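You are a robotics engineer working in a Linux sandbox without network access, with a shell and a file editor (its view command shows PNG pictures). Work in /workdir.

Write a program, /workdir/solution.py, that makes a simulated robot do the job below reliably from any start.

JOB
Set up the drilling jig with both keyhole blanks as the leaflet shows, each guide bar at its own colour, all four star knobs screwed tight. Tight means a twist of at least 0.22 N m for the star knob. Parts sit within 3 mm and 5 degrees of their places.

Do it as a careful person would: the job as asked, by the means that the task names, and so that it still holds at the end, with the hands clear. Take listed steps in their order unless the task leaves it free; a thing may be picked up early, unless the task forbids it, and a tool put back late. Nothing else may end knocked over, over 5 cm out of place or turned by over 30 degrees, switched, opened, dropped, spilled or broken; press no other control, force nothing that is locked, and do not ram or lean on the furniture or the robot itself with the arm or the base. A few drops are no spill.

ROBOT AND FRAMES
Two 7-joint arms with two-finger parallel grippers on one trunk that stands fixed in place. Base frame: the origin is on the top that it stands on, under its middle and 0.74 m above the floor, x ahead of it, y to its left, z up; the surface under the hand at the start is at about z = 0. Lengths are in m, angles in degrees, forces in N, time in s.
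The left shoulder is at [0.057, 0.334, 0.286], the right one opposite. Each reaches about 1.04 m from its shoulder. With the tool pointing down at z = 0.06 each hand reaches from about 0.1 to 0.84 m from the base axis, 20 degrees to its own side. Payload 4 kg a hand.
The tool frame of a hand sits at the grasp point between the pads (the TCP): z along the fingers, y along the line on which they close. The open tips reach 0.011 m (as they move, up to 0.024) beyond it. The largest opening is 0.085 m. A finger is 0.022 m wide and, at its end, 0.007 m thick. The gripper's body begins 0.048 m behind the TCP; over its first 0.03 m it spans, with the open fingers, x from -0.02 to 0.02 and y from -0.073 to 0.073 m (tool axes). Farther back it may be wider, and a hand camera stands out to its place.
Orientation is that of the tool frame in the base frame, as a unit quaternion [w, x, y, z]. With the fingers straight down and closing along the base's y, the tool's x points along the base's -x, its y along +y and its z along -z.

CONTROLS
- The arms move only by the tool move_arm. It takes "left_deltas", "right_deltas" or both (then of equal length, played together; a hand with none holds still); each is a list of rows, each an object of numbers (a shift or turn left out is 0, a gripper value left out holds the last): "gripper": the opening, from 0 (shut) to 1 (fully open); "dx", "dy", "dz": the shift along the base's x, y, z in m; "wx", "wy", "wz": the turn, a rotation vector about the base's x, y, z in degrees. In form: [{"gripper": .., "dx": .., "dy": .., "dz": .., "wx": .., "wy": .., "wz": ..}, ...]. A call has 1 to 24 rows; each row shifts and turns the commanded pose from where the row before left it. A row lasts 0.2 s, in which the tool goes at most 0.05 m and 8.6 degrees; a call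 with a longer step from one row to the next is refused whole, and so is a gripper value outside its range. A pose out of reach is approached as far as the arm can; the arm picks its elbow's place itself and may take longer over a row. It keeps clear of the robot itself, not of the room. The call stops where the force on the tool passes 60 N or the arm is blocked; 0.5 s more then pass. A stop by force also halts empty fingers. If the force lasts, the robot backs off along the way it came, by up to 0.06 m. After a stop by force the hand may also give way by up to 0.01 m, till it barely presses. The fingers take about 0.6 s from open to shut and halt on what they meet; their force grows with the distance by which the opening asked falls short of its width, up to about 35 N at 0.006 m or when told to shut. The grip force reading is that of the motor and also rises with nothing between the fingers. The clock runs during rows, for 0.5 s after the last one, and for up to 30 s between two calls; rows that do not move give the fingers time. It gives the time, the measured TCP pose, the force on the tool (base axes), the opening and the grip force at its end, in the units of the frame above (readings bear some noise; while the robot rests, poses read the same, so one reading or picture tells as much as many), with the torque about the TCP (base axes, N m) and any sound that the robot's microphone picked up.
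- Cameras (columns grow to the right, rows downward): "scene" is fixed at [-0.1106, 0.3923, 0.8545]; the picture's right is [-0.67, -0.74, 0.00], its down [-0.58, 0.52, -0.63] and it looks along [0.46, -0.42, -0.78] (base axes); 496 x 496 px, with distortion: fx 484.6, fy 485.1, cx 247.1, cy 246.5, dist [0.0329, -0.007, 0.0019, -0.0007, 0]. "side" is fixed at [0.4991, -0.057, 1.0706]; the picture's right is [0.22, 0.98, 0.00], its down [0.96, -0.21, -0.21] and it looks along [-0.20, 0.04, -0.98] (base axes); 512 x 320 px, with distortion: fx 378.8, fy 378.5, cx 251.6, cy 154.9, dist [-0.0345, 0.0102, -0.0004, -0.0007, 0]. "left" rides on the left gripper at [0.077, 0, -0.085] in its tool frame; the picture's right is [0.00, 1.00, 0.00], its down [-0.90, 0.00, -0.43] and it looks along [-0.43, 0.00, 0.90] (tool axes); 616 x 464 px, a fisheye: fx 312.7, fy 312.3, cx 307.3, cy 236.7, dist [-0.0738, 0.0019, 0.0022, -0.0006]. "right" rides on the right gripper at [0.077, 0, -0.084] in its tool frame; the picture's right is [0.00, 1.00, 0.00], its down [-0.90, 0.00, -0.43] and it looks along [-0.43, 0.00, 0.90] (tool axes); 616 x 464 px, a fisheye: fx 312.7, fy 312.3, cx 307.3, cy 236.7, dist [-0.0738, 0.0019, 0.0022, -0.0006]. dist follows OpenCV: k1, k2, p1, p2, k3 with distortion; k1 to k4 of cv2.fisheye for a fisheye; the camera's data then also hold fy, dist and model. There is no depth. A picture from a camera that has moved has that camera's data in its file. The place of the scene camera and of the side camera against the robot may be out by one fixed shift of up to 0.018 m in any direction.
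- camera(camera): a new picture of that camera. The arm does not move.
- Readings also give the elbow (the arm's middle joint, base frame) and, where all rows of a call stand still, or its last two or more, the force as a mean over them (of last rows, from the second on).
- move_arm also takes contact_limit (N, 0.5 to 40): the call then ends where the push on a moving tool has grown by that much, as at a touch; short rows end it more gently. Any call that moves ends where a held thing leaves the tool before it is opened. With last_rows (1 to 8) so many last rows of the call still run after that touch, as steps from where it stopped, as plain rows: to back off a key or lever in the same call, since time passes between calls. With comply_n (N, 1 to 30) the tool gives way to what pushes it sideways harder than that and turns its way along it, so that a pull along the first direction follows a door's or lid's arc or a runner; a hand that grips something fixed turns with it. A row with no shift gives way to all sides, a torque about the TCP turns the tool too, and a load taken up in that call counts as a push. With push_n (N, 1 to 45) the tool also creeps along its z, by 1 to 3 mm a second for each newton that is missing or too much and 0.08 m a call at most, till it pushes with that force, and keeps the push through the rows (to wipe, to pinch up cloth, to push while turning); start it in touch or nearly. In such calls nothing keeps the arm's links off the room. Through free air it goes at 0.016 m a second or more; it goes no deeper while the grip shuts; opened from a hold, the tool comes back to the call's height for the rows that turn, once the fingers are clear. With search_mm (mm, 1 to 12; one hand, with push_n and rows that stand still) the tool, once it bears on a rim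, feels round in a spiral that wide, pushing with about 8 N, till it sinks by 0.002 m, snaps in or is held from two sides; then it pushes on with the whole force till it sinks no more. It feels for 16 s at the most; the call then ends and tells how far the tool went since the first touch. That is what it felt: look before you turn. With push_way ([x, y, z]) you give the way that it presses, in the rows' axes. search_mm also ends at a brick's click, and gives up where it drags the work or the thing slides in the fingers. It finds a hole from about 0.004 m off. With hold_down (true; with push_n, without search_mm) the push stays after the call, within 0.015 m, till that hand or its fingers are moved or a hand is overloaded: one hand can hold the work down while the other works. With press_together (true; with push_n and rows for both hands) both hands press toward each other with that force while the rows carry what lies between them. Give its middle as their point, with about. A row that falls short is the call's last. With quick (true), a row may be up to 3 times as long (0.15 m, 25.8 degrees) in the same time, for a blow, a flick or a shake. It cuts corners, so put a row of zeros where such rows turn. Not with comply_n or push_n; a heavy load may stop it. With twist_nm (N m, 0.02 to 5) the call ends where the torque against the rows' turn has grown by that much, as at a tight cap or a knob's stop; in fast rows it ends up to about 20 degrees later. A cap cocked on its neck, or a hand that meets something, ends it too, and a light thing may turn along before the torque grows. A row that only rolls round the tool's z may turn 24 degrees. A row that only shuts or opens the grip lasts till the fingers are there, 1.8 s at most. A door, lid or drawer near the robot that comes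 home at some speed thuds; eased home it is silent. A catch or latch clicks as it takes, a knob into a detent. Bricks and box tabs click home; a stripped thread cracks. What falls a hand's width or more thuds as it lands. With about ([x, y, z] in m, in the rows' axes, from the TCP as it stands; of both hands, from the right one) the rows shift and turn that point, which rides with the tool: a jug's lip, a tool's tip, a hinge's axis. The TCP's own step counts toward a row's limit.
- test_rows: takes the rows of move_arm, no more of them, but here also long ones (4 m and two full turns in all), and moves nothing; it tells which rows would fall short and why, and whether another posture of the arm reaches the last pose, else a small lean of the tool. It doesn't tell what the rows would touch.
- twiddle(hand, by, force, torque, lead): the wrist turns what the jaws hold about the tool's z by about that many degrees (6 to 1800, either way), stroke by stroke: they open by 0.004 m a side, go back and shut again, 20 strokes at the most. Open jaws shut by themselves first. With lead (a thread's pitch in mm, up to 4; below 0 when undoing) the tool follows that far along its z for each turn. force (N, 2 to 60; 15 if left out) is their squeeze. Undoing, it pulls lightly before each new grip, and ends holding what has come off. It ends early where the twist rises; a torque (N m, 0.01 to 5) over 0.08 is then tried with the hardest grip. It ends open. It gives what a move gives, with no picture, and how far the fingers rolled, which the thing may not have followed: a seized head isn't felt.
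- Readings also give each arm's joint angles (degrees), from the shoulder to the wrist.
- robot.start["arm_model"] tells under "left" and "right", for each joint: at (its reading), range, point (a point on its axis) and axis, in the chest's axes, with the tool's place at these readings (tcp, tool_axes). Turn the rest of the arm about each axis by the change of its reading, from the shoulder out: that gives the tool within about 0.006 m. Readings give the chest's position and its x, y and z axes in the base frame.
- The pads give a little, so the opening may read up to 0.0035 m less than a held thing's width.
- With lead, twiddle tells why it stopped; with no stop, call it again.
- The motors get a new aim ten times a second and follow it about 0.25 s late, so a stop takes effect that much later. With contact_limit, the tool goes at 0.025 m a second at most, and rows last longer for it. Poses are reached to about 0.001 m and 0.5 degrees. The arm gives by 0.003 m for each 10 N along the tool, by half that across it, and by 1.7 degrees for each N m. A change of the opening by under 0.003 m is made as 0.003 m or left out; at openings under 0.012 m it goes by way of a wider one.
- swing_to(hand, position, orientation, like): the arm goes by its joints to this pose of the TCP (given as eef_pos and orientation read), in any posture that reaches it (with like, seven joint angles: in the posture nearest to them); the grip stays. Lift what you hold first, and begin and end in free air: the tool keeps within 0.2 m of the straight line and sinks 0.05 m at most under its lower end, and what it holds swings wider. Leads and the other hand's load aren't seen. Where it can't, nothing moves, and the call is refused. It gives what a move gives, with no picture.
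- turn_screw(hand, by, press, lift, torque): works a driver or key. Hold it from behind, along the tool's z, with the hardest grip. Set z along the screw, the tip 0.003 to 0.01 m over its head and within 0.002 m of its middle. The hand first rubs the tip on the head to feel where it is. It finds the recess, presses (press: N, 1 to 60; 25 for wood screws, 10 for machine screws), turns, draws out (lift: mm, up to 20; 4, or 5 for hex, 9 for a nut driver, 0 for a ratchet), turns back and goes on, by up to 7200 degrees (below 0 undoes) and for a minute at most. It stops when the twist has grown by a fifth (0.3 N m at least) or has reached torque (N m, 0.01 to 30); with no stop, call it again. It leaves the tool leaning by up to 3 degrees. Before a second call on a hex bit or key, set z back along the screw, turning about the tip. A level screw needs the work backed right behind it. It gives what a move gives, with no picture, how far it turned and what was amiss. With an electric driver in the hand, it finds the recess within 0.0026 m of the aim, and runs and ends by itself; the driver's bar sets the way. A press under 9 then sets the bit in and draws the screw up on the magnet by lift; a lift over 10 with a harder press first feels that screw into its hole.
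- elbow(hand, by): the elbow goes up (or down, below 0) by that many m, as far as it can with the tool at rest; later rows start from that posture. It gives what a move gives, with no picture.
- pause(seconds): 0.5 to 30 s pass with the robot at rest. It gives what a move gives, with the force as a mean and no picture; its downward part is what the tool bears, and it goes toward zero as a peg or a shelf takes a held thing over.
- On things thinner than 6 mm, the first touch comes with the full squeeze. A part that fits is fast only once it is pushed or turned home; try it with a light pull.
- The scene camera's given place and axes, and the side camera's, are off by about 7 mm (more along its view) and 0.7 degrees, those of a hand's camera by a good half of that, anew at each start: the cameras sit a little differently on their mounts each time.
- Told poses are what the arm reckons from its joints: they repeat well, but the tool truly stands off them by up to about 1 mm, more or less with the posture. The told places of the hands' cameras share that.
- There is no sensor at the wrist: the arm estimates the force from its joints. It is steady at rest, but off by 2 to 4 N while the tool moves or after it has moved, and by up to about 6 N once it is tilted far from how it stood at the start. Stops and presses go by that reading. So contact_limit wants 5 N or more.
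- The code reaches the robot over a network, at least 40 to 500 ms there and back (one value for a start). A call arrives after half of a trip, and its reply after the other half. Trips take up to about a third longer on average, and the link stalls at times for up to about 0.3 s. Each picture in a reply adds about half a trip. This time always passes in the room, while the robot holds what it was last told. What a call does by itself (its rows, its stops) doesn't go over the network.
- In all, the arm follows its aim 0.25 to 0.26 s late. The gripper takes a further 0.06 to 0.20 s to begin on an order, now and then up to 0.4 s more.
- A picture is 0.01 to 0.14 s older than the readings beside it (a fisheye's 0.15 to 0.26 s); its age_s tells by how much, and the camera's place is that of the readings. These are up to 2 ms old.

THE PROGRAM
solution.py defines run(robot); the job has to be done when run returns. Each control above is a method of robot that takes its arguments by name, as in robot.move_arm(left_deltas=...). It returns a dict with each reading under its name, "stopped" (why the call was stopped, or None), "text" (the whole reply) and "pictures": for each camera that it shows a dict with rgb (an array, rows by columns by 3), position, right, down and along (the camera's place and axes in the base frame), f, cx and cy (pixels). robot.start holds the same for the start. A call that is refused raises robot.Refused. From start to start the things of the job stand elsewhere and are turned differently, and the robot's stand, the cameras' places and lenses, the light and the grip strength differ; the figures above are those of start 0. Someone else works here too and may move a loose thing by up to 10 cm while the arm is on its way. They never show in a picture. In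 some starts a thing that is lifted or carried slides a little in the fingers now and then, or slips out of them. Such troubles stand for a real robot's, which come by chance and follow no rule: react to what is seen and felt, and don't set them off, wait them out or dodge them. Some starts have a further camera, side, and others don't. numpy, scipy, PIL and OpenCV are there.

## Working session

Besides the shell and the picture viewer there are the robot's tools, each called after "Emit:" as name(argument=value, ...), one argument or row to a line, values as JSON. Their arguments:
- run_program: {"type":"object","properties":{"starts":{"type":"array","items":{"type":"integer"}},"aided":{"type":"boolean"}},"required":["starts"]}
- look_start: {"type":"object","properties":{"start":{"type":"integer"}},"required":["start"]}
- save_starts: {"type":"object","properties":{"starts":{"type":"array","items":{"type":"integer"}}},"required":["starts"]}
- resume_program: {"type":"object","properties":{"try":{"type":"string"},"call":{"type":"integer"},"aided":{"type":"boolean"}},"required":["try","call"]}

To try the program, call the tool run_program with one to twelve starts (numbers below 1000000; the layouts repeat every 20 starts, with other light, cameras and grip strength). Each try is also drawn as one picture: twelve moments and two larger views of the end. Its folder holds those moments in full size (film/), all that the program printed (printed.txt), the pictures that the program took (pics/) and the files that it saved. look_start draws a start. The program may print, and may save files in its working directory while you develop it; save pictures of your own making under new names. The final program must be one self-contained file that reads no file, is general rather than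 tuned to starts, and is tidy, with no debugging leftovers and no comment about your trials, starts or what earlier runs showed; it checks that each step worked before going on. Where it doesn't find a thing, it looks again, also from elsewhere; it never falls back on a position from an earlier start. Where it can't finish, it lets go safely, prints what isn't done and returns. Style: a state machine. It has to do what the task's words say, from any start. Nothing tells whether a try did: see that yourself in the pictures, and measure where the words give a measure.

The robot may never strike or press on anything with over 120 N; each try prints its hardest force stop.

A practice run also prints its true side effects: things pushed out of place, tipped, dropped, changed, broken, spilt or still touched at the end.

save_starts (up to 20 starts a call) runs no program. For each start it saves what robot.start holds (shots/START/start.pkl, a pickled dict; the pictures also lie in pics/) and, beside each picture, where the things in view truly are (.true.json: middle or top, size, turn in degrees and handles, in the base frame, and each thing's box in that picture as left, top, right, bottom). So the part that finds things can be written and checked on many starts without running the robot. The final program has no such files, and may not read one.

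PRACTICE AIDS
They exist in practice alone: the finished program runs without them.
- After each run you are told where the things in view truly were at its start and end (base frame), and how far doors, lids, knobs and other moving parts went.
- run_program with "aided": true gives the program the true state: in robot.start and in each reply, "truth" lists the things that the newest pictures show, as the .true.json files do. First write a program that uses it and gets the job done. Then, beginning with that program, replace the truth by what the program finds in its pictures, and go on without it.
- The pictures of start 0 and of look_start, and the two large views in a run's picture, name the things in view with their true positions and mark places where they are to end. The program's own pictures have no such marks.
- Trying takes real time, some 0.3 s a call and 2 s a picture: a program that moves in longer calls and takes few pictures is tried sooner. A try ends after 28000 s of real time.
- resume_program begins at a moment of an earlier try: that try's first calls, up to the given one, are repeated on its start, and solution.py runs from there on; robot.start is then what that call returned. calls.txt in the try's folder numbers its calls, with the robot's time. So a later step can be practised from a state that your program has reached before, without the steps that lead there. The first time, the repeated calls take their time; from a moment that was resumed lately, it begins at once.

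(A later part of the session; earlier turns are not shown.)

```bash
cd /workdir && ls && wc -l src/* dev/devhead.py dev/devtail.py && cat src/1_geometry* src/2_models*
```

```text
build.py
dev
exp.py
pics
runs
shots
solution.py
src
start0
truth.py
  147 src/1_geometry.py
  149 src/2_models.py
  223 src/3_picture.py
  202 src/4_finding.py
  167 src/5_arm.py
  238 src/6_cell.py
  145 src/7_grips.py
  379 src/8_job.py
   25 dev/devhead.py
   35 dev/devtail.py
 1710 total
"""Set up the drilling jig as its leaflet shows.

A state machine takes the leaflet's steps in order: locating pins, backing
strips, keyhole blanks, guide bars, drill bushes, star knobs.  Every part is
found with a hand camera, measured again just before it is gripped, lined up
with the jig in a picture that shows both, seated by feel and then checked.

Lengths are in m and angles in radians; shapes are written in mm.  A pose is a
4 x 4 matrix.  A part's own frame lies in the middle of its underside, z up.
"""
import itertools
from collections import namedtuple
from dataclasses import dataclass
from enum import Enum, auto
from functools import lru_cache

import cv2
import numpy as np
from scipy import ndimage, optimize
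from scipy.spatial.transform import Rotation

MM = 1e-3
DEG = np.pi / 180
UP = np.array([0.0, 0.0, 1.0])


# ---------------------------------------------------------------- geometry

def pose(position=(0, 0, 0), rotation=np.eye(3)):
    T = np.eye(4)
    T[:3, :3], T[:3, 3] = rotation, position
    return T


def shift(x=0.0, y=0.0, z=0.0):
    return pose((x, y, z))


def turn(x=0.0, y=0.0, z=0.0):
    return pose(rotation=cv2.Rodrigues(np.array([x, y, z], float))[0])


def planar(x, y, yaw=0.0, z=0.0):
    return shift(x, y, z) @ turn(z=yaw)


def inverse(T):
    return pose(-T[:3, :3].T @ T[:3, 3], T[:3, :3].T)


def apply(T, points):
    return np.asarray(points) @ T[:3, :3].T + T[:3, 3]


def nudged(T, step):
    """The pose after a small shift and turn in its own frame."""
    return T @ shift(*step[:3]) @ turn(*step[3:])


def rotation_between(A, B):
    """The rotation vector, in base axes, that takes pose A to pose B."""
    return Rotation.from_matrix(B[:3, :3] @ A[:3, :3].T).as_rotvec()


def heading(T):
    """The turn of a pose about the vertical, read from its y axis."""
    return np.arctan2(-T[0, 1], T[1, 1])


def wrap(angle, period=2 * np.pi):
    return (angle + period / 2) % period - period / 2


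def apart(A, B):
    """The level distance between two poses."""
    return np.hypot(*(A[:2, 3] - B[:2, 3]))


def unit(v):
    return v / (np.linalg.norm(v, axis=-1, keepdims=True) + 1e-12)


class Box:
    """A box, or with `disc` an upright cylinder, for clearance and sight tests."""

    def __init__(self, T, half, disc=False):
        self.T, self.half, self.disc = T, np.asarray(half, float), disc

    @classmethod
    def span(cls, x, y, z, disc=False):
        low, high = np.sort(np.array([x, y, z], float) * MM).T
        return cls(pose((low + high) / 2), (high - low) / 2, disc)

    def at(self, T):
        return Box(T @ self.T, self.half, self.disc)

    def grown(self, by):
        return Box(self.T, self.half + by, self.disc)

    def local(self, points):
        return (points - self.T[:3, 3]) @ self.T[:3, :3]

    def distance(self, points):
        q = np.abs(self.local(points))
        if self.disc:
            q = np.stack([np.hypot(q[:, 0], q[:, 1]), q[:, 2]], axis=1) - self.half[1:]
        else:
            q = q - self.half
        return np.linalg.norm(np.maximum(q, 0), axis=1) + np.minimum(q.max(axis=1), 0)

    def hides(self, eye, points, margin=1 * MM):
        """Which of the points this box covers as seen from `eye`."""
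        start = self.local(eye)
        way = self.local(points) - start + 1e-12
        a, b = (-self.half - margin - start) / way, (self.half + margin - start) / way
        enter, leave = np.minimum(a, b).max(axis=-1), np.maximum(a, b).min(axis=-1)
        return (enter < leave) & (enter < 1) & (leave > 0)

    def rims(self):
        """Points round both ends of a cylinder."""
        angle = np.arange(48) * np.pi / 12
        return apply(self.T, np.c_[np.cos(angle), np.sin(angle), np.repeat([-1, 1], 24)] * self.half)

    def skin(self, pitch):
        """Points all over the surface, about `pitch` apart."""
        x, y, z = (np.linspace(-1, 1, int(np.ceil(2 * h / pitch)) + 1) for h in self.half)
        grid = np.array(list(itertools.product(x, y, z)))
        grid = grid[np.abs(grid).max(axis=1) == 1]
        if self.disc:
            grid[:, :2] = unit(grid[:, :2]) * np.abs(grid[:, :2]).max(axis=1, keepdims=True)
        return apply(self.T, grid * self.half)


def cylinder(radius, z, x=0.0, y=0.0):
    return Box.span((x - radius, x + radius), (y - radius, y + radius), z, disc=True)


def rod(a, b, radius):
    along = unit(b - a)
    across = unit(np.cross(along, UP + 1e-3))
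    axes = np.c_[across, np.cross(along, across), along]
    return Box(pose((a + b) / 2, axes), (radius, radius, np.linalg.norm(b - a) / 2 + radius), disc=True)


def placed(boxes, T):
    return [box.at(T) for box in boxes]


# ---------------------------------------------------------------- what things look like

# Directions in RGB along which the inside of an outline exceeds its outside.
RED, BLUE, WOOD = np.array([0.8, -0.45, -0.4]), np.array([-0.75, -0.3, 0.55]), np.array([0.85, 0.4, -0.3])
GOLD, LIGHT = np.array([0.7, 0.3, -0.65]), np.array([0.65, 0.6, 0.45])

# Points along edges, with outward normals, colour steps, and whether a side face can lie beyond.
Edges = namedtuple("Edges", "points normals tones walled")


def joined(*edges):
    return Edges(*(np.concatenate(column) for column in zip(*edges)))


def circle(radius, x=0.0, y=0.0, corners=24):
    angle = np.arange(corners) * 2 * np.pi / corners
    return np.c_[x + radius * np.cos(angle), y + radius * np.sin(angle)]


def rectangle(half_x, half_y, x=0.0, y=0.0):
    return np.array([[-1, -1], [1, -1], [1, 1], [-1, 1]]) * [half_x, half_y] + np.array([x, y], float)


def widened(outline, by):
    return cv2.convexHull((outline[:, None] + circle(by, corners=8)).reshape(-1, 2).astype(np.float32))[:, 0]


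def mirrored(half):
    """The outline whose left half, from +x round to -x, is given."""
    return np.array(half + [(x, -y) for x, y in reversed(half)], float)


def outline_edges(outline, z, tone, walled=False, pitch=4.0):
    """Edges along an anticlockwise outline at height z."""
    points, normals = [], []
    for a, b in zip(outline, np.roll(outline, -1, axis=0)):
        count = max(1, int(np.linalg.norm(b - a) / pitch))
        points += [np.r_[a + (b - a) * (i + 0.5) / count, z] * MM for i in range(count)]
        normals += [np.cross(np.r_[unit(b - a), 0], UP)] * count
    return Edges(np.array(points), np.array(normals), np.tile(tone, (len(points), 1)),
                 np.full(len(points), walled))


def hole_edges(centres, radius, z, tone=LIGHT):
    return joined(*(outline_edges(circle(radius, x, y), z, -tone) for x, y in centres))


@dataclass(eq=False)
class Kind:
    name: str
    colour: str             # the colour class that marks it
    outline: np.ndarray     # of its top face, mm
    height: float
    period: float           # the turn that maps it on itself, 0 if it is round
    edges: Edges
    solids: list


def prism(name, colour, tone, outline, height, period, *marks, solids=None):
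    low, high = outline.min(axis=0), outline.max(axis=0)
    solids = solids or [Box.span((low[0], high[0]), (low[1], high[1]), (0, height))]
    edges = joined(outline_edges(outline, height, tone, walled=True), *marks)
    return Kind(name, colour, outline, height * MM, period, edges, solids)


# The jig's plate: x points to its red end.
PLATE_TOP = 18.0
ROW = {"red": 47.0, "blue": -47.0}
STUD_Y, STUD_TOP = 82.0, 68.0
STUDS = [(x, side * STUD_Y) for x in ROW.values() for side in (1, -1)]
PIN_HOLES = [(71.8, 56.85), (71.8, 0.0), (71.8, -56.85), (-70.0, 44.6), (-71.9, 0.0), (-70.0, -44.6)]
BUSH_Y = {"red": 45.2, "blue": 37.0}
PATCHES = [(colour, rectangle(21, 22.85, x, side * 85.1)) for colour, x in ROW.items() for side in (1, -1)]
PLATE = prism("plate", "grey", LIGHT, rectangle(97.8, 109.9, x=1.0), PLATE_TOP, 2 * np.pi,
              hole_edges(PIN_HOLES, 4.05, PLATE_TOP),
              *(outline_edges(patch, PLATE_TOP, RED if colour == "red" else BLUE) for colour, patch in PATCHES))
STUD_SOLIDS = [cylinder(4, (PLATE_TOP, STUD_TOP), x, y) for x, y in STUDS]

# Round the work, in the plate's frame: the wall behind the leaflet, and the table's far ends, where anything may stand.
WALL = Box.span((450, 1000), (-1500, 1500), (0, 1500))
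FAR_ENDS = [Box.span((-600, 450), (side * 660, side * 1500), (0, 150)) for side in (1, -1)]
WORK_AREA = Box.span((-420, 380), (-580, 580), (-100, 100))
LEAFLET_LEAN = turn(y=-61 * DEG)

RACK_TOP = 18.0     # the blanks lie on a rack

# The block in which the pins stand.
PIN_SEATS = [(x, y) for x in (-18.0, 18.0) for y in (-36.0, 0.0, 36.0)]
PIN_BLOCK = prism("pin block", "wood", WOOD, rectangle(34, 52), 18, np.pi)
PIN_SINK = 13.0     # how deep a pin stands in the block, and in the plate

STUD_HOLES = [(0, STUD_Y), (0, -STUD_Y)]
PIN = prism("locating pin", "grey", LIGHT, circle(3.4), 46, 0, solids=[cylinder(4, (0, 46))])
STRIP = prism("backing strip", "wood", WOOD, rectangle(15, 95.1), 10, np.pi, hole_edges(STUD_HOLES, 4.5, 10))
KEYHOLE = mirrored([(19.4, 2), (17.7, 6.1), (14.1, 9.7), (10, 11.3), (6, 11.3), (2, 9.9), (-4.5, 6.05),
                    (-9.5, 6.05), (-9.8, 12), (-22.5, 0.2)])
BLANK = prism("keyhole blank", "wood", WOOD,
              mirrored([(66.2, 36.1), (80, 46), (80, 52.95), (-80, 39), (-80, 28), (-68, 18)]), 10, 2 * np.pi,
              outline_edges(KEYHOLE, 10, -WOOD, pitch=2.5))
BARS = {colour: prism(colour + " guide bar", colour, tone, rectangle(12.1, 95), 29, np.pi,
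                      hole_edges(STUD_HOLES, 4.5, 29, unit(tone + LIGHT)),
                      hole_edges([(0, BUSH_Y[colour]), (0, -BUSH_Y[colour])], 5.2, 29, unit(tone + 0.3 * LIGHT)))
        for colour, tone in (("red", RED), ("blue", BLUE))}
BUSH = prism("drill bush", "gold", GOLD, circle(7.7), 21, 0, solids=[cylinder(5, (0, 9.5)), cylinder(8, (9.5, 21))])
STAR = circle(1, corners=48) * (14.3 + 2.0 * np.cos(np.arange(48) * np.pi / 4))[:, None]
KNOB = prism("star knob", "dark", -LIGHT, STAR, 28, np.pi / 3, solids=[cylinder(9, (0, 15)), cylinder(16.3, (15, 28))])


def resting(kind, radius, middle):
    """How a small part can rest on a level surface: upright, on its side, or upside down."""
    return [np.eye(4), shift(z=radius * MM) @ turn(y=np.pi / 2) @ shift(z=-middle * MM),
            shift(z=kind.height) @ turn(y=np.pi)]


RESTS = {PIN: resting(PIN, 4, 36), BUSH: resting(BUSH, 8, 15.3), KNOB: resting(KNOB, 15, 21.5)}
UPRIGHT, LYING, UPSIDE_DOWN = range(3)


def attitude(T):
    return UPRIGHT if T[2, 2] > 0.7 else LYING if T[2, 2] > -0.7 else UPSIDE_DOWN


# ---------------------------------------------------------------- the robot's own shape

FULL_OPENING = 0.085
POINTING_DOWN = turn(y=np.pi)
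CAMERA_AT = np.array([0.077, 0.0, -0.085])
TRUNK = [cylinder(50, (0, 100)), Box.span((-124, 70), (-37, 37), (97, 125)),
         cylinder(20, (0, 900)).at(shift(-0.012, 0, 0.115) @ turn(y=-13.4 * DEG))]


def tip_reach(opening):
    """How far the fingertips stand beyond the TCP."""
    return np.sqrt(0.05715 ** 2 - (opening / 2 - 0.0052) ** 2) - 0.0330


def finger_boxes(opening):
    face, tip = opening / 2 / MM, tip_reach(opening) / MM
    links = [(11, (0, 7), (tip - 38, tip)), (11, (7, 14), (tip - 40, tip - 6.5)),
             (15, (-1, 32), (tip - 56, tip - 38)), (20, (-4, min(40, 73 - face)), (-48, tip - 54))]
    return [Box.span((-x, x), side * (face + np.array(y)), z) for x, y, z in links for side in (1, -1)]


PALM = Box.span((-20, 20), (-73, 73), (-100, -48))
HAND_BODY = [PALM, cylinder(40, (-150, -100)), cylinder(47, (-310, -150)),
             Box.span((-58, -30), (-21, 21), (-126, -86)), Box.span((40, 97), (-18, 18), (-128, -80)),
             Box.span((30, 92), (-47, 47), (-185, -133))]
```

```bash
cd /workdir && cat src/3_picture* src/4_finding*
```

```text
# ---------------------------------------------------------------- pictures

Fit = namedtuple("Fit", "pose score count")


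def ramp(value, low, high):
    return np.clip((value - low) / (high - low), 0, 1)


class Picture:
    """One picture, with its camera's pose corrected by the mount found in calibration."""

    def __init__(self, data, mount=np.eye(4), grey=np.zeros(3), hand=()):
        axes = Rotation.from_matrix(np.array([data["right"], data["down"], data["along"]]).T)
        self.told = pose(data["position"], axes.as_matrix())
        self.T = self.told @ mount
        self.focal = np.array([data["f"], data.get("fy", data["f"])])
        self.centre = np.array([data["cx"], data["cy"]])
        self.dist = list(data.get("dist", [])) + [0.0] * 5
        self.fisheye = data.get("model") == "fisheye"
        self.image = cv2.GaussianBlur(np.asarray(data["rgb"], np.float32), (0, 0), 0.7)
        self.grey = grey            # the log colour of neutral grey in this camera
        self.hand = list(hand)      # the boxes of the hand that stand in the picture
        self._classes = None

    @property
    def eye(self):
        return self.T[:3, 3]

    def project(self, points):
        x, y, z = np.moveaxis((points - self.eye) @ self.T[:3, :3], -1, 0)
        k = self.dist
        if self.fisheye:
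            r = np.hypot(x, y) + 1e-12
            a = np.arctan2(r, z)
            scale = a * np.polyval([k[3], k[2], k[1], k[0], 1], a * a) / r
            u, v = x * scale, y * scale
        else:
            x, y = np.clip([x / np.maximum(z, 1e-3), y / np.maximum(z, 1e-3)], -1.5, 1.5)
            r2 = x * x + y * y
            scale = np.polyval([k[4], k[1], k[0], 1], r2)
            u = x * scale + 2 * k[2] * x * y + k[3] * (r2 + 2 * x * x)
            v = y * scale + 2 * k[3] * x * y + k[2] * (r2 + 2 * y * y)
        return np.stack([u, v], axis=-1) * self.focal + self.centre

    def shows(self, points, blockers=()):
        """Which points lie in the picture and are covered neither by the hand nor by `blockers`."""
        pixel = self.project(points)
        size = np.array(self.image.shape[1::-1])
        seen = ((pixel > 3) & (pixel < size - 4)).all(axis=-1)
        if self.fisheye:
            seen &= np.linalg.norm((pixel - self.centre) / self.focal, axis=-1) < 0.94
        for box in self.hand + list(blockers):
            seen &= ~box.hides(self.eye, points)
        return seen

    def sample(self, image, pixels):
        pixels = pixels.astype(np.float32)
        return cv2.remap(image, pixels[..., 0], pixels[..., 1], cv2.INTER_LINEAR, borderMode=cv2.BORDER_REPLICATE)

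    def colour_at(self, points):
        """The median log colour at those of the points that are in view."""
        pixels = self.project(points[self.shows(points)])
        return np.median(np.log(self.sample(self.image, pixels[None])[0] + 6), axis=0)

    def share(self, colour, points):
        return self.sample(self.classes()[colour], self.project(points)[None]).mean()

    def regrade(self, grey):
        self.grey, self._classes = grey, None

    def classes(self):
        """How much each pixel belongs to each colour class; also its log brightness against the mat."""
        if self._classes is None:
            log = np.log(self.image + 6) - self.grey
            red, blue = log[..., 0] - log[..., 1], log[..., 2] - log[..., 1]
            warm, light = red - blue, log.mean(axis=2)
            mat = (warm < -0.07) & (warm > -0.35) & (self.image[..., 2] > 30)
            light = light - np.median(light[mat] if mat.any() else light)
            hue = cv2.GaussianBlur(warm, (0, 0), 1.0)
            self._classes = {
                "red": ramp(red, 0.5, 0.75),
                "blue": ramp(-warm, 0.42, 0.62),
                "wood": ramp(warm, 0.1, 0.24) * ramp(-red, -0.6, -0.45) * ramp(blue, -0.7, -0.5),
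                "gold": ramp(-blue, 0.5, 0.8) * ramp(-red, -0.8, -0.6),
                "paper": ramp(light, 0.2, 0.45) * ramp(warm, -0.1, -0.02),
                "dark": ramp(hue, -0.09, 0.0) * ramp(-hue, -0.26, -0.16) * ramp(-light, -0.2, 0.1),
                "mat": ramp(-hue, 0.03, 0.08) * ramp(hue, -0.42, -0.32),
                "light": light,
                "warm": warm,
            }
        return self._classes

    def find_edges(self, edges, T, reach, blockers=()):
        """For the model's edge points in view: those points, the pixel of the nearby edge, its normal, and whether there is one."""
        points, normals = apply(T, edges.points), edges.normals @ T[:3, :3].T
        facing = (normals * unit(self.eye - points)).sum(axis=1) > 0.03
        use = self.shows(points, blockers) & ~(edges.walled & facing)
        points, normals = points[use], normals[use]
        if not use.any():
            return points, points[:, :2], points[:, :2], use[use]
        pixel = self.project(points)
        along = self.project(points + MM * np.cross(T[:3, 2], normals)) - pixel
        across = unit(along[:, ::-1] * [1, -1])
        across *= np.sign(((self.project(points + MM * normals) - pixel) * across).sum(axis=1))[:, None]
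        steps = np.arange(-reach - 1.5, reach + 1.51, 0.5)
        profile = self.sample(self.image, pixel[:, None] + steps[:, None] * across[:, None])
        profile = (profile * edges.tones[use][:, None]).sum(axis=2)
        drop, steps = profile[:, :-4] - profile[:, 4:], steps[2:-2]
        best = (drop * (1 - 0.4 * (steps / steps[-1]) ** 2))[:, 1:-1].argmax(axis=1) + 1
        before, peak, after = (drop[np.arange(len(best)), best + i] for i in (-1, 0, 1))
        offset = steps[best] + 0.25 * (before - after) / np.minimum(before - 2 * peak + after, -1e-6)
        found = (peak > 4) & (np.abs(offset - steps[best]) < 0.6)
        return edges.points[use], pixel + np.where(found, offset, 0)[:, None] * across, across, found

    def misfit(self, marks, T):
        points, pixel, across, found = marks
        return ((self.project(apply(T, points)) - pixel) * across).sum(axis=1)[found]

    def fit(self, edges, start, spread, reaches=(7, 4, 2, 2), blockers=(), frame=None):
        """Move a model from `start` on to the edges in the picture.

        `spread` says how freely it may shift and turn in its own axes, or in those of `frame`.
        """
        frame = start if frame is None else frame
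        spread, step, inside = np.asarray(spread, float), np.zeros(6), inverse(frame) @ start

        def moved(by):
            return nudged(frame, by) @ inside

        for reach in reaches:
            marks = self.find_edges(edges, moved(step), reach, blockers)
            if marks[3].sum() < 6:
                return Fit(start, 0.0, len(marks[3]))
            slope = np.stack([self.misfit(marks, moved(step + 1e-5 * axis)) for axis in np.eye(6)], axis=1)
            error = self.misfit(marks, moved(step))
            slope = (slope - error[:, None]) / 1e-5
            change = np.zeros(6)
            for _ in range(6):
                weight = 2.0 / (1 + ((error + slope @ change) / max(0.4, reach / 4)) ** 2)
                change = np.linalg.solve((slope.T * weight) @ slope + np.diag(spread ** -2),
                                         -(slope.T * weight) @ error - step / spread ** 2)
            step += change
        good = np.abs(self.misfit(marks, moved(step))) < 1.0
        return Fit(moved(step), good.sum() / len(marks[3]), len(marks[3]))


class Grid:
    """A level, square lattice of points; index (i, j) runs along the base's x and y."""

    def __init__(self, centre, half, pitch):
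        self.pitch, count = pitch, int(half / pitch)
        self.corner = np.asarray(centre[:2]) - count * pitch
        line = np.arange(2 * count + 1) * pitch
        self.xy = self.corner + np.stack(np.meshgrid(line, line, indexing="ij"), axis=-1)

    def points(self, z):
        return np.dstack([self.xy, np.full(self.xy.shape[:2], z)])

    def lay(self, picture, z, *colours, blockers=()):
        """The picture's colour classes as they fall on the plane at height z, then where it shows that plane."""
        points = self.points(z)
        pixels = picture.project(points)
        return [picture.sample(picture.classes()[colour], pixels) for colour in colours] + [picture.shows(points, blockers)]

    def stencil(self, outlines, yaw, half):
        """A kernel that is 1 inside the turned outlines."""
        count = int(half * MM / self.pitch) + 1
        kernel = np.zeros((2 * count + 1,) * 2, np.uint8)
        for outline in outlines:
            corners = outline @ turn(z=yaw)[:2, :2].T * MM / self.pitch + count
            cv2.fillPoly(kernel, [np.round(corners[:, ::-1] * 16).astype(np.int32)], 1, shift=4)
        return kernel.astype(np.float32)

    def match(self, layers, yaws):
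        """Slide and turn a pattern over the lattice; gives the best score and turn at each point.

        Each layer is a map of +1, -1 or 0 (unseen), the outlines where it should be +1, and those where it should be -1.
        """
        half = max(np.linalg.norm(outline, axis=1).max() for _, on, off in layers for outline in on + off)
        scores = []
        for yaw in yaws:
            score = 0
            for signs, on, off in layers:
                inside = self.stencil(on, yaw, half)
                outside = self.stencil(off, yaw, half) * (1 - inside)
                kernel = inside / inside.sum() - outside / outside.sum()
                score = score + cv2.filter2D(signs, -1, kernel, borderType=cv2.BORDER_CONSTANT)
            scores.append(score / (2 * len(layers)))
        return np.max(scores, axis=0), yaws[np.argmax(scores, axis=0)]

    def trace(self, picture, z, outline, yaws, blockers=()):
        """Like match, by how well the picture's edges run along an outline, whichever of their sides is the lighter."""
        light, warm, seen = self.lay(picture, z, "light", "warm", blockers=blockers)
        blur = 0.9 * np.linalg.norm(self.points(z).mean(axis=(0, 1)) - picture.eye) / picture.focal[0] / self.pitch
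        slopes = [(ndimage.gaussian_filter(layer, blur, order=(1, 0)) + 1j * ndimage.gaussian_filter(layer, blur, order=(0, 1)))
                  * blur for layer in (light, warm)]
        field = sum(slope ** 2 for slope in slopes) / (sum(np.abs(slope) ** 2 for slope in slopes) + 0.02 ** 2) * seen
        edges, count = outline_edges(outline, 0, LIGHT, pitch=0.25), int(np.abs(outline).max() * 1.2 * MM / self.pitch) + 2
        scores = []
        for yaw in yaws:
            points, normals = apply(turn(z=yaw), edges.points), apply(turn(z=yaw), edges.normals)
            kernel = np.zeros((2 * count + 1,) * 2, complex)
            np.add.at(kernel, tuple(np.round(points[:, :2] / self.pitch).astype(int).T + count),
                      (normals[:, 0] + 1j * normals[:, 1]) ** 2 / len(points))
            scores.append(sum(cv2.filter2D(part(field), -1, part(kernel)) for part in (np.real, np.imag)))
        return np.max(scores, axis=0), yaws[np.argmax(scores, axis=0)]

    def peaks(self, score, yaw, least, spacing):
        """Scores and poses of the local maxima, best first."""
        tops = np.argwhere((score > least) & (score == ndimage.maximum_filter(score, 5)))
        kept = []
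        for i, j in sorted(tops, key=lambda top: -score[tuple(top)]):
            T = planar(*self.xy[i, j], yaw[i, j])
            if all(apart(T, other) > spacing for _, other in kept):
                kept.append((float(score[i, j]), T))
        return kept


def signed(share, seen):
    return ((2 * share - 1) * seen).astype(np.float32)


# ---------------------------------------------------------------- finding things

def spot_plate(picture, grid):
    """Scores and rough poses of the plate, from its red and blue patches."""
    *shares, seen = grid.lay(picture, PLATE_TOP * MM, *ROW)
    layers = [(signed(share, seen), [patch for c, patch in PATCHES if c == colour], [rectangle(45, 130, x)])
              for share, (colour, x) in zip(shares, ROW.items())]
    return grid.peaks(*grid.match(layers, np.arange(0, 360, 5) * DEG), 0.35, 0.1)[:1]


def measure_plate(picture, near):
    """The plate's pose in a hand camera's picture, with no trust in the camera's mount."""
    for _, rough in spot_plate(picture, Grid(near[:2, 3], 0.22, 2 * MM)):
        fit = picture.fit(PLATE.edges, rough, [10 * MM] * 3 + [0.015, 0.015, 0.1], (14, 8, 4, 2, 2), placed(STUD_SOLIDS, rough))
        if fit.score > 0.55 and fit.count > 100:
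            return fit.pose
    return None


def solve_mount(views):
    """The camera's true place on its mount, and the plate's pose, from pictures of the plate around the wrist's axis."""
    marks = [picture.find_edges(PLATE.edges, T, 2, placed(STUD_SOLIDS, T)) for picture, T in views]
    first = views[0][1]
    start = planar(*first[:2, 3], heading(first))
    spread = np.array([3 * MM] * 3 + [0.005] * 3 + [1, 1, 0.5 * MM, 0.0015, 0.0015, 1])

    def errors(step, softness):
        result = []
        for (picture, _), mark in zip(views, marks):
            picture.T = nudged(picture.told, step[:6])
            result.append(picture.misfit(mark, nudged(start, step[6:])))
        result = np.concatenate(result)
        return np.r_[np.sign(result) * np.sqrt(np.log1p((result / softness) ** 2)) * softness, step / spread]

    step = np.zeros(12)
    for softness in (10, 2, 0.5):
        step = optimize.least_squares(errors, step, x_scale=MM, args=(softness,)).x
    return nudged(np.eye(4), step[:6]), nudged(start, step[6:]), np.median(np.abs(errors(step, 10)[:-12]))


def mosaic(pictures, points, colour, blockers=()):
    """How much of a colour the pictures show at each point, the steepest views counting most; 0 where none shows it."""
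    total = weights = 1e-9
    for picture in pictures:
        weight = picture.shows(points, blockers) * unit(picture.eye - points)[..., 2] ** 8
        total = total + weight * picture.sample(picture.classes()[colour], picture.project(points))
        weights = weights + weight
    return (total - 1e-9) / weights


def find_leaflets(pictures, plate):
    """Boxes for what leans along the wall, from the long white margins at their feet."""
    xs, ys = np.arange(190, 280, 2.0), np.arange(-1000, 1000, 3.0)
    points = apply(plate, np.stack(np.meshgrid(xs, ys, [0], indexing="ij"), axis=-1)[:, :, 0] * MM)
    paper, covered = mosaic(pictures, points, "paper") > 0.5, mosaic(pictures, points, "mat") < 0.5
    spans = {}
    for row in range(len(xs) - 2):
        for (stretch,) in ndimage.find_objects(ndimage.label(covered[row] & covered[row + 2])[0]):
            if paper[row, stretch].sum() > 20:
                spans.setdefault(np.digitize(ys[stretch].mean(), (-300, 300)), []).append((xs[row], *ys[stretch][[0, -1]]))
    boxes = []
    for rows in spans.values():
        (foot, _, _), (_, low, high) = rows[0], rows[min(2, len(rows) - 1)]
        box = Box.span((0, 335), (low - 3, high + 3), (-150, 0))
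        boxes.append(box.at(plate @ shift(foot * MM - 2 * MM) @ LEAFLET_LEAN))
    return boxes


def spot(kind, picture, grid, level, blockers, least):
    """Scores and rough poses of the things of a kind that stand at this level."""
    share, seen = grid.lay(picture, level + kind.height, kind.colour, blockers=blockers)
    outline = circle(14) if kind is KNOB else kind.outline
    layers = [(signed(share, seen), [outline], [widened(outline, 7)])]
    yaws = np.zeros(1) if kind in (BUSH, KNOB) else np.arange(0, kind.period - 1e-6, 4 * DEG)
    spacing = 0.9 * np.ptp(outline, axis=0).min() * MM
    return [(score, shift(z=level) @ T) for score, T in grid.peaks(*grid.match(layers, yaws), least, spacing)]


def silhouette_fit(kind, picture, place, rest):
    """Slide and turn a small round part, in one of its resting poses, until its outline covers its colour best."""
    half = int(0.04 * picture.focal[0] / np.linalg.norm(place - picture.eye))
    corner = picture.project(place + 0.01 * UP) - half
    pixels = corner + np.stack(np.meshgrid(*[np.arange(0, 2 * half, 0.5)] * 2), axis=-1)
    share = picture.sample(picture.classes()[kind.colour], pixels)
    rims = [box.rims() for box in kind.solids]

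    def cover(T):
        mask = np.zeros(share.shape, np.uint8)
        for rim in rims:
            hull = cv2.convexHull(np.round((picture.project(apply(T, rim)) - corner) * 32).astype(np.int32))
            cv2.fillConvexPoly(mask, hull, 1, shift=4)
        return mask

    def gain(step):
        return (2 * share - 1)[cover(planar(*step, z=place[2]) @ rest) > 0].sum()

    lying = abs(rest[2, 2]) < 0.5
    best = max((np.r_[place[:2], yaw] for yaw in np.arange(0, 360, 20 if lying else 360) * DEG), key=gain)
    for size in (3, 1.5, 0.7, 0.3):
        moves = [sign * size * np.array(move) for sign in (1, -1) for move in [(MM, 0, 0), (0, MM, 0), (0, 0, 4 * DEG)][:2 + lying]]
        for _ in range(6):
            better = max([best] + [best + move for move in moves], key=gain)
            if better is best:
                break
            best = better
    T = planar(*best, z=place[2]) @ rest
    mask = cover(T)
    near = cv2.dilate(mask, np.ones((half // 4 * 2 + 1,) * 2, np.uint8))
    return Fit(T, float(share[mask > 0].sum() / (mask.sum() + share[near > mask].sum())), int(mask.sum()))


def traced(kind, picture, T, within):
    """The pose near T at which the top of a small upright part follows the picture's edges best."""
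    grid = Grid(T[:3, 3], within + 0.022, 0.4 * MM)
    score, yaw = grid.trace(picture, T[2, 3] + kind.height, kind.outline, np.arange(0, kind.period or DEG, 2.5 * DEG))
    score[np.linalg.norm(grid.xy - T[:2, 3], axis=2) > within] = 0
    top = np.unravel_index(score.argmax(), score.shape)
    weight = np.maximum(score - 0.85 * score[top], 0) * (np.linalg.norm(grid.xy - grid.xy[top], axis=2) < 2 * MM) + 1e-12
    x, y = np.tensordot(weight, grid.xy, 2) / weight.sum()
    spin = wrap(yaw[top] - heading(T), kind.period) if kind.period else 0.0
    return Fit(planar(x, y, heading(T) + spin, T[2, 3]), score[top], len(kind.outline))


def measure(kind, picture, T, within, blockers=()):
    """The exact pose of an upright thing that rests at most about `within` from T."""
    if kind is KNOB:
        return traced(kind, picture, T, within)
    reach = round(np.clip(within * picture.focal[0] / np.linalg.norm(T[:3, 3] - picture.eye), 4, 9))
    spread = [within, within, 0.6 * MM if kind.period else 0.05 * MM, 0.002, 0.002, 0.1 if kind.period else 1e-4]
    return picture.fit(kind.edges, T, spread, (reach, 4, 2, 2), blockers)


def find_pins(picture, block):
    """The pins that stand in the block: their tops are not wooden."""
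    poses = [block @ shift(x * MM, y * MM, PIN_BLOCK.height - PIN_SINK * MM) for x, y in PIN_SEATS]
    return [T for T in poses if shows_pin(picture, T)]


def shows_pin(picture, T):
    top = apply(T, np.c_[circle(1.5 * MM, corners=8), np.full(8, PIN.height)])
    return picture.shows(top).all() and picture.share("wood", top) < 0.5


def examine(kind, picture, place, blockers):
    """The exact poses of the things of a kind that a close picture shows round a place, the nearest first."""
    level = RACK_TOP * MM if kind is BLANK else 0.0
    poses = []
    if kind in (BUSH, KNOB):
        for _, T in spot(kind, picture, Grid(place, 0.14, MM), level, blockers, 0.35):
            top = traced(kind, picture, T, 8 * MM)
            side = silhouette_fit(kind, picture, T[:3, 3], RESTS[kind][LYING])
            if np.linalg.norm(T[:2, 3] - place[:2]) < 0.02: note(f"   {kind.name} at {mm(T[:2, 3])} {_:.2f} top {top.score:.2f} side {side.score:.2f}")  # DEV
            if top.score > (0.55 if kind is KNOB else 0.75):
                poses.append(measure(kind, picture, top.pose, 2 * MM).pose)
            elif side.score > 0.7:
                poses.append(side.pose)
    else:
        for _, T in spot(kind, picture, Grid(place, 0.22, 2 * MM), level, blockers, 0.55):
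            fit = max((measure(kind, picture, T @ turn(z=yaw), 6 * MM, blockers) for yaw in (0, np.pi)),
                      key=lambda fit: fit.score)
            note(f"   {kind.name} {show(fit.pose)} {_:.2f} edge {fit.score:.2f} {fit.count}")  # DEV
            if fit.score > 0.6 and fit.count > 0.25 * len(kind.edges.points):
                poses.append(fit.pose)
    return sorted(poses, key=lambda T: apart(T, pose(place)))


class Clutter:
    """Low things on the table: for each sort, where on a grid they stand and how high they are."""

    def __init__(self, grid, sorts):
        self.grid = grid
        self.sorts = [((ndimage.distance_transform_edt(~np.pad(taken, 1, constant_values=True)) - 0.5) * grid.pitch, top)
                      for taken, top in sorts]

    def distances(self, points):
        """The least distance from the points to each sort of thing."""
        index = ((points[:, :2] - self.grid.corner) / self.grid.pitch + 1).T
        return [np.hypot(np.maximum(ndimage.map_coordinates(gaps, index, order=1, mode="nearest"), 0),
                         np.maximum(points[:, 2] - top, 0)).min() for gaps, top in self.sorts]


# Colour class: two heights between which such things have upright sides, and their top.
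CLUTTER_HEIGHTS = {"wood": (1, 10, 19), "red": (20, 29, 29), "blue": (20, 29, 29), "gold": (8, 15, 21)}


def clutter_round(picture, centre, known):
    """The coloured things round a place, other than those in the `known` boxes, and what the picture doesn't show."""
    grid, known = Grid(centre, 0.2, 1.25 * MM), [box.grown(MM) for box in known]
    sorts = [(~picture.shows(grid.points(0.01)), LOW_THINGS)]
    for colour, (low, high, top) in CLUTTER_HEIGHTS.items():
        laid = [grid.lay(picture, z * MM, colour, blockers=known) for z in (low, high)]
        taken = np.all([(share > 0.5) & seen for share, seen in laid], axis=0)
        sorts.append((ndimage.binary_opening(taken, np.ones((3, 3))), top * MM))
    return Clutter(grid, sorts)


def not_bare(picture, known):
    """All that a picture doesn't show to be bare mat."""
    grid = Grid(picture.eye, 0.3, 2.5 * MM)
    mat, seen = grid.lay(picture, 0.0, "mat", blockers=known)
    return Clutter(grid, [(ndimage.binary_opening(mat < 0.5, np.ones((2, 2))) | ~seen, LOW_THINGS)])
```

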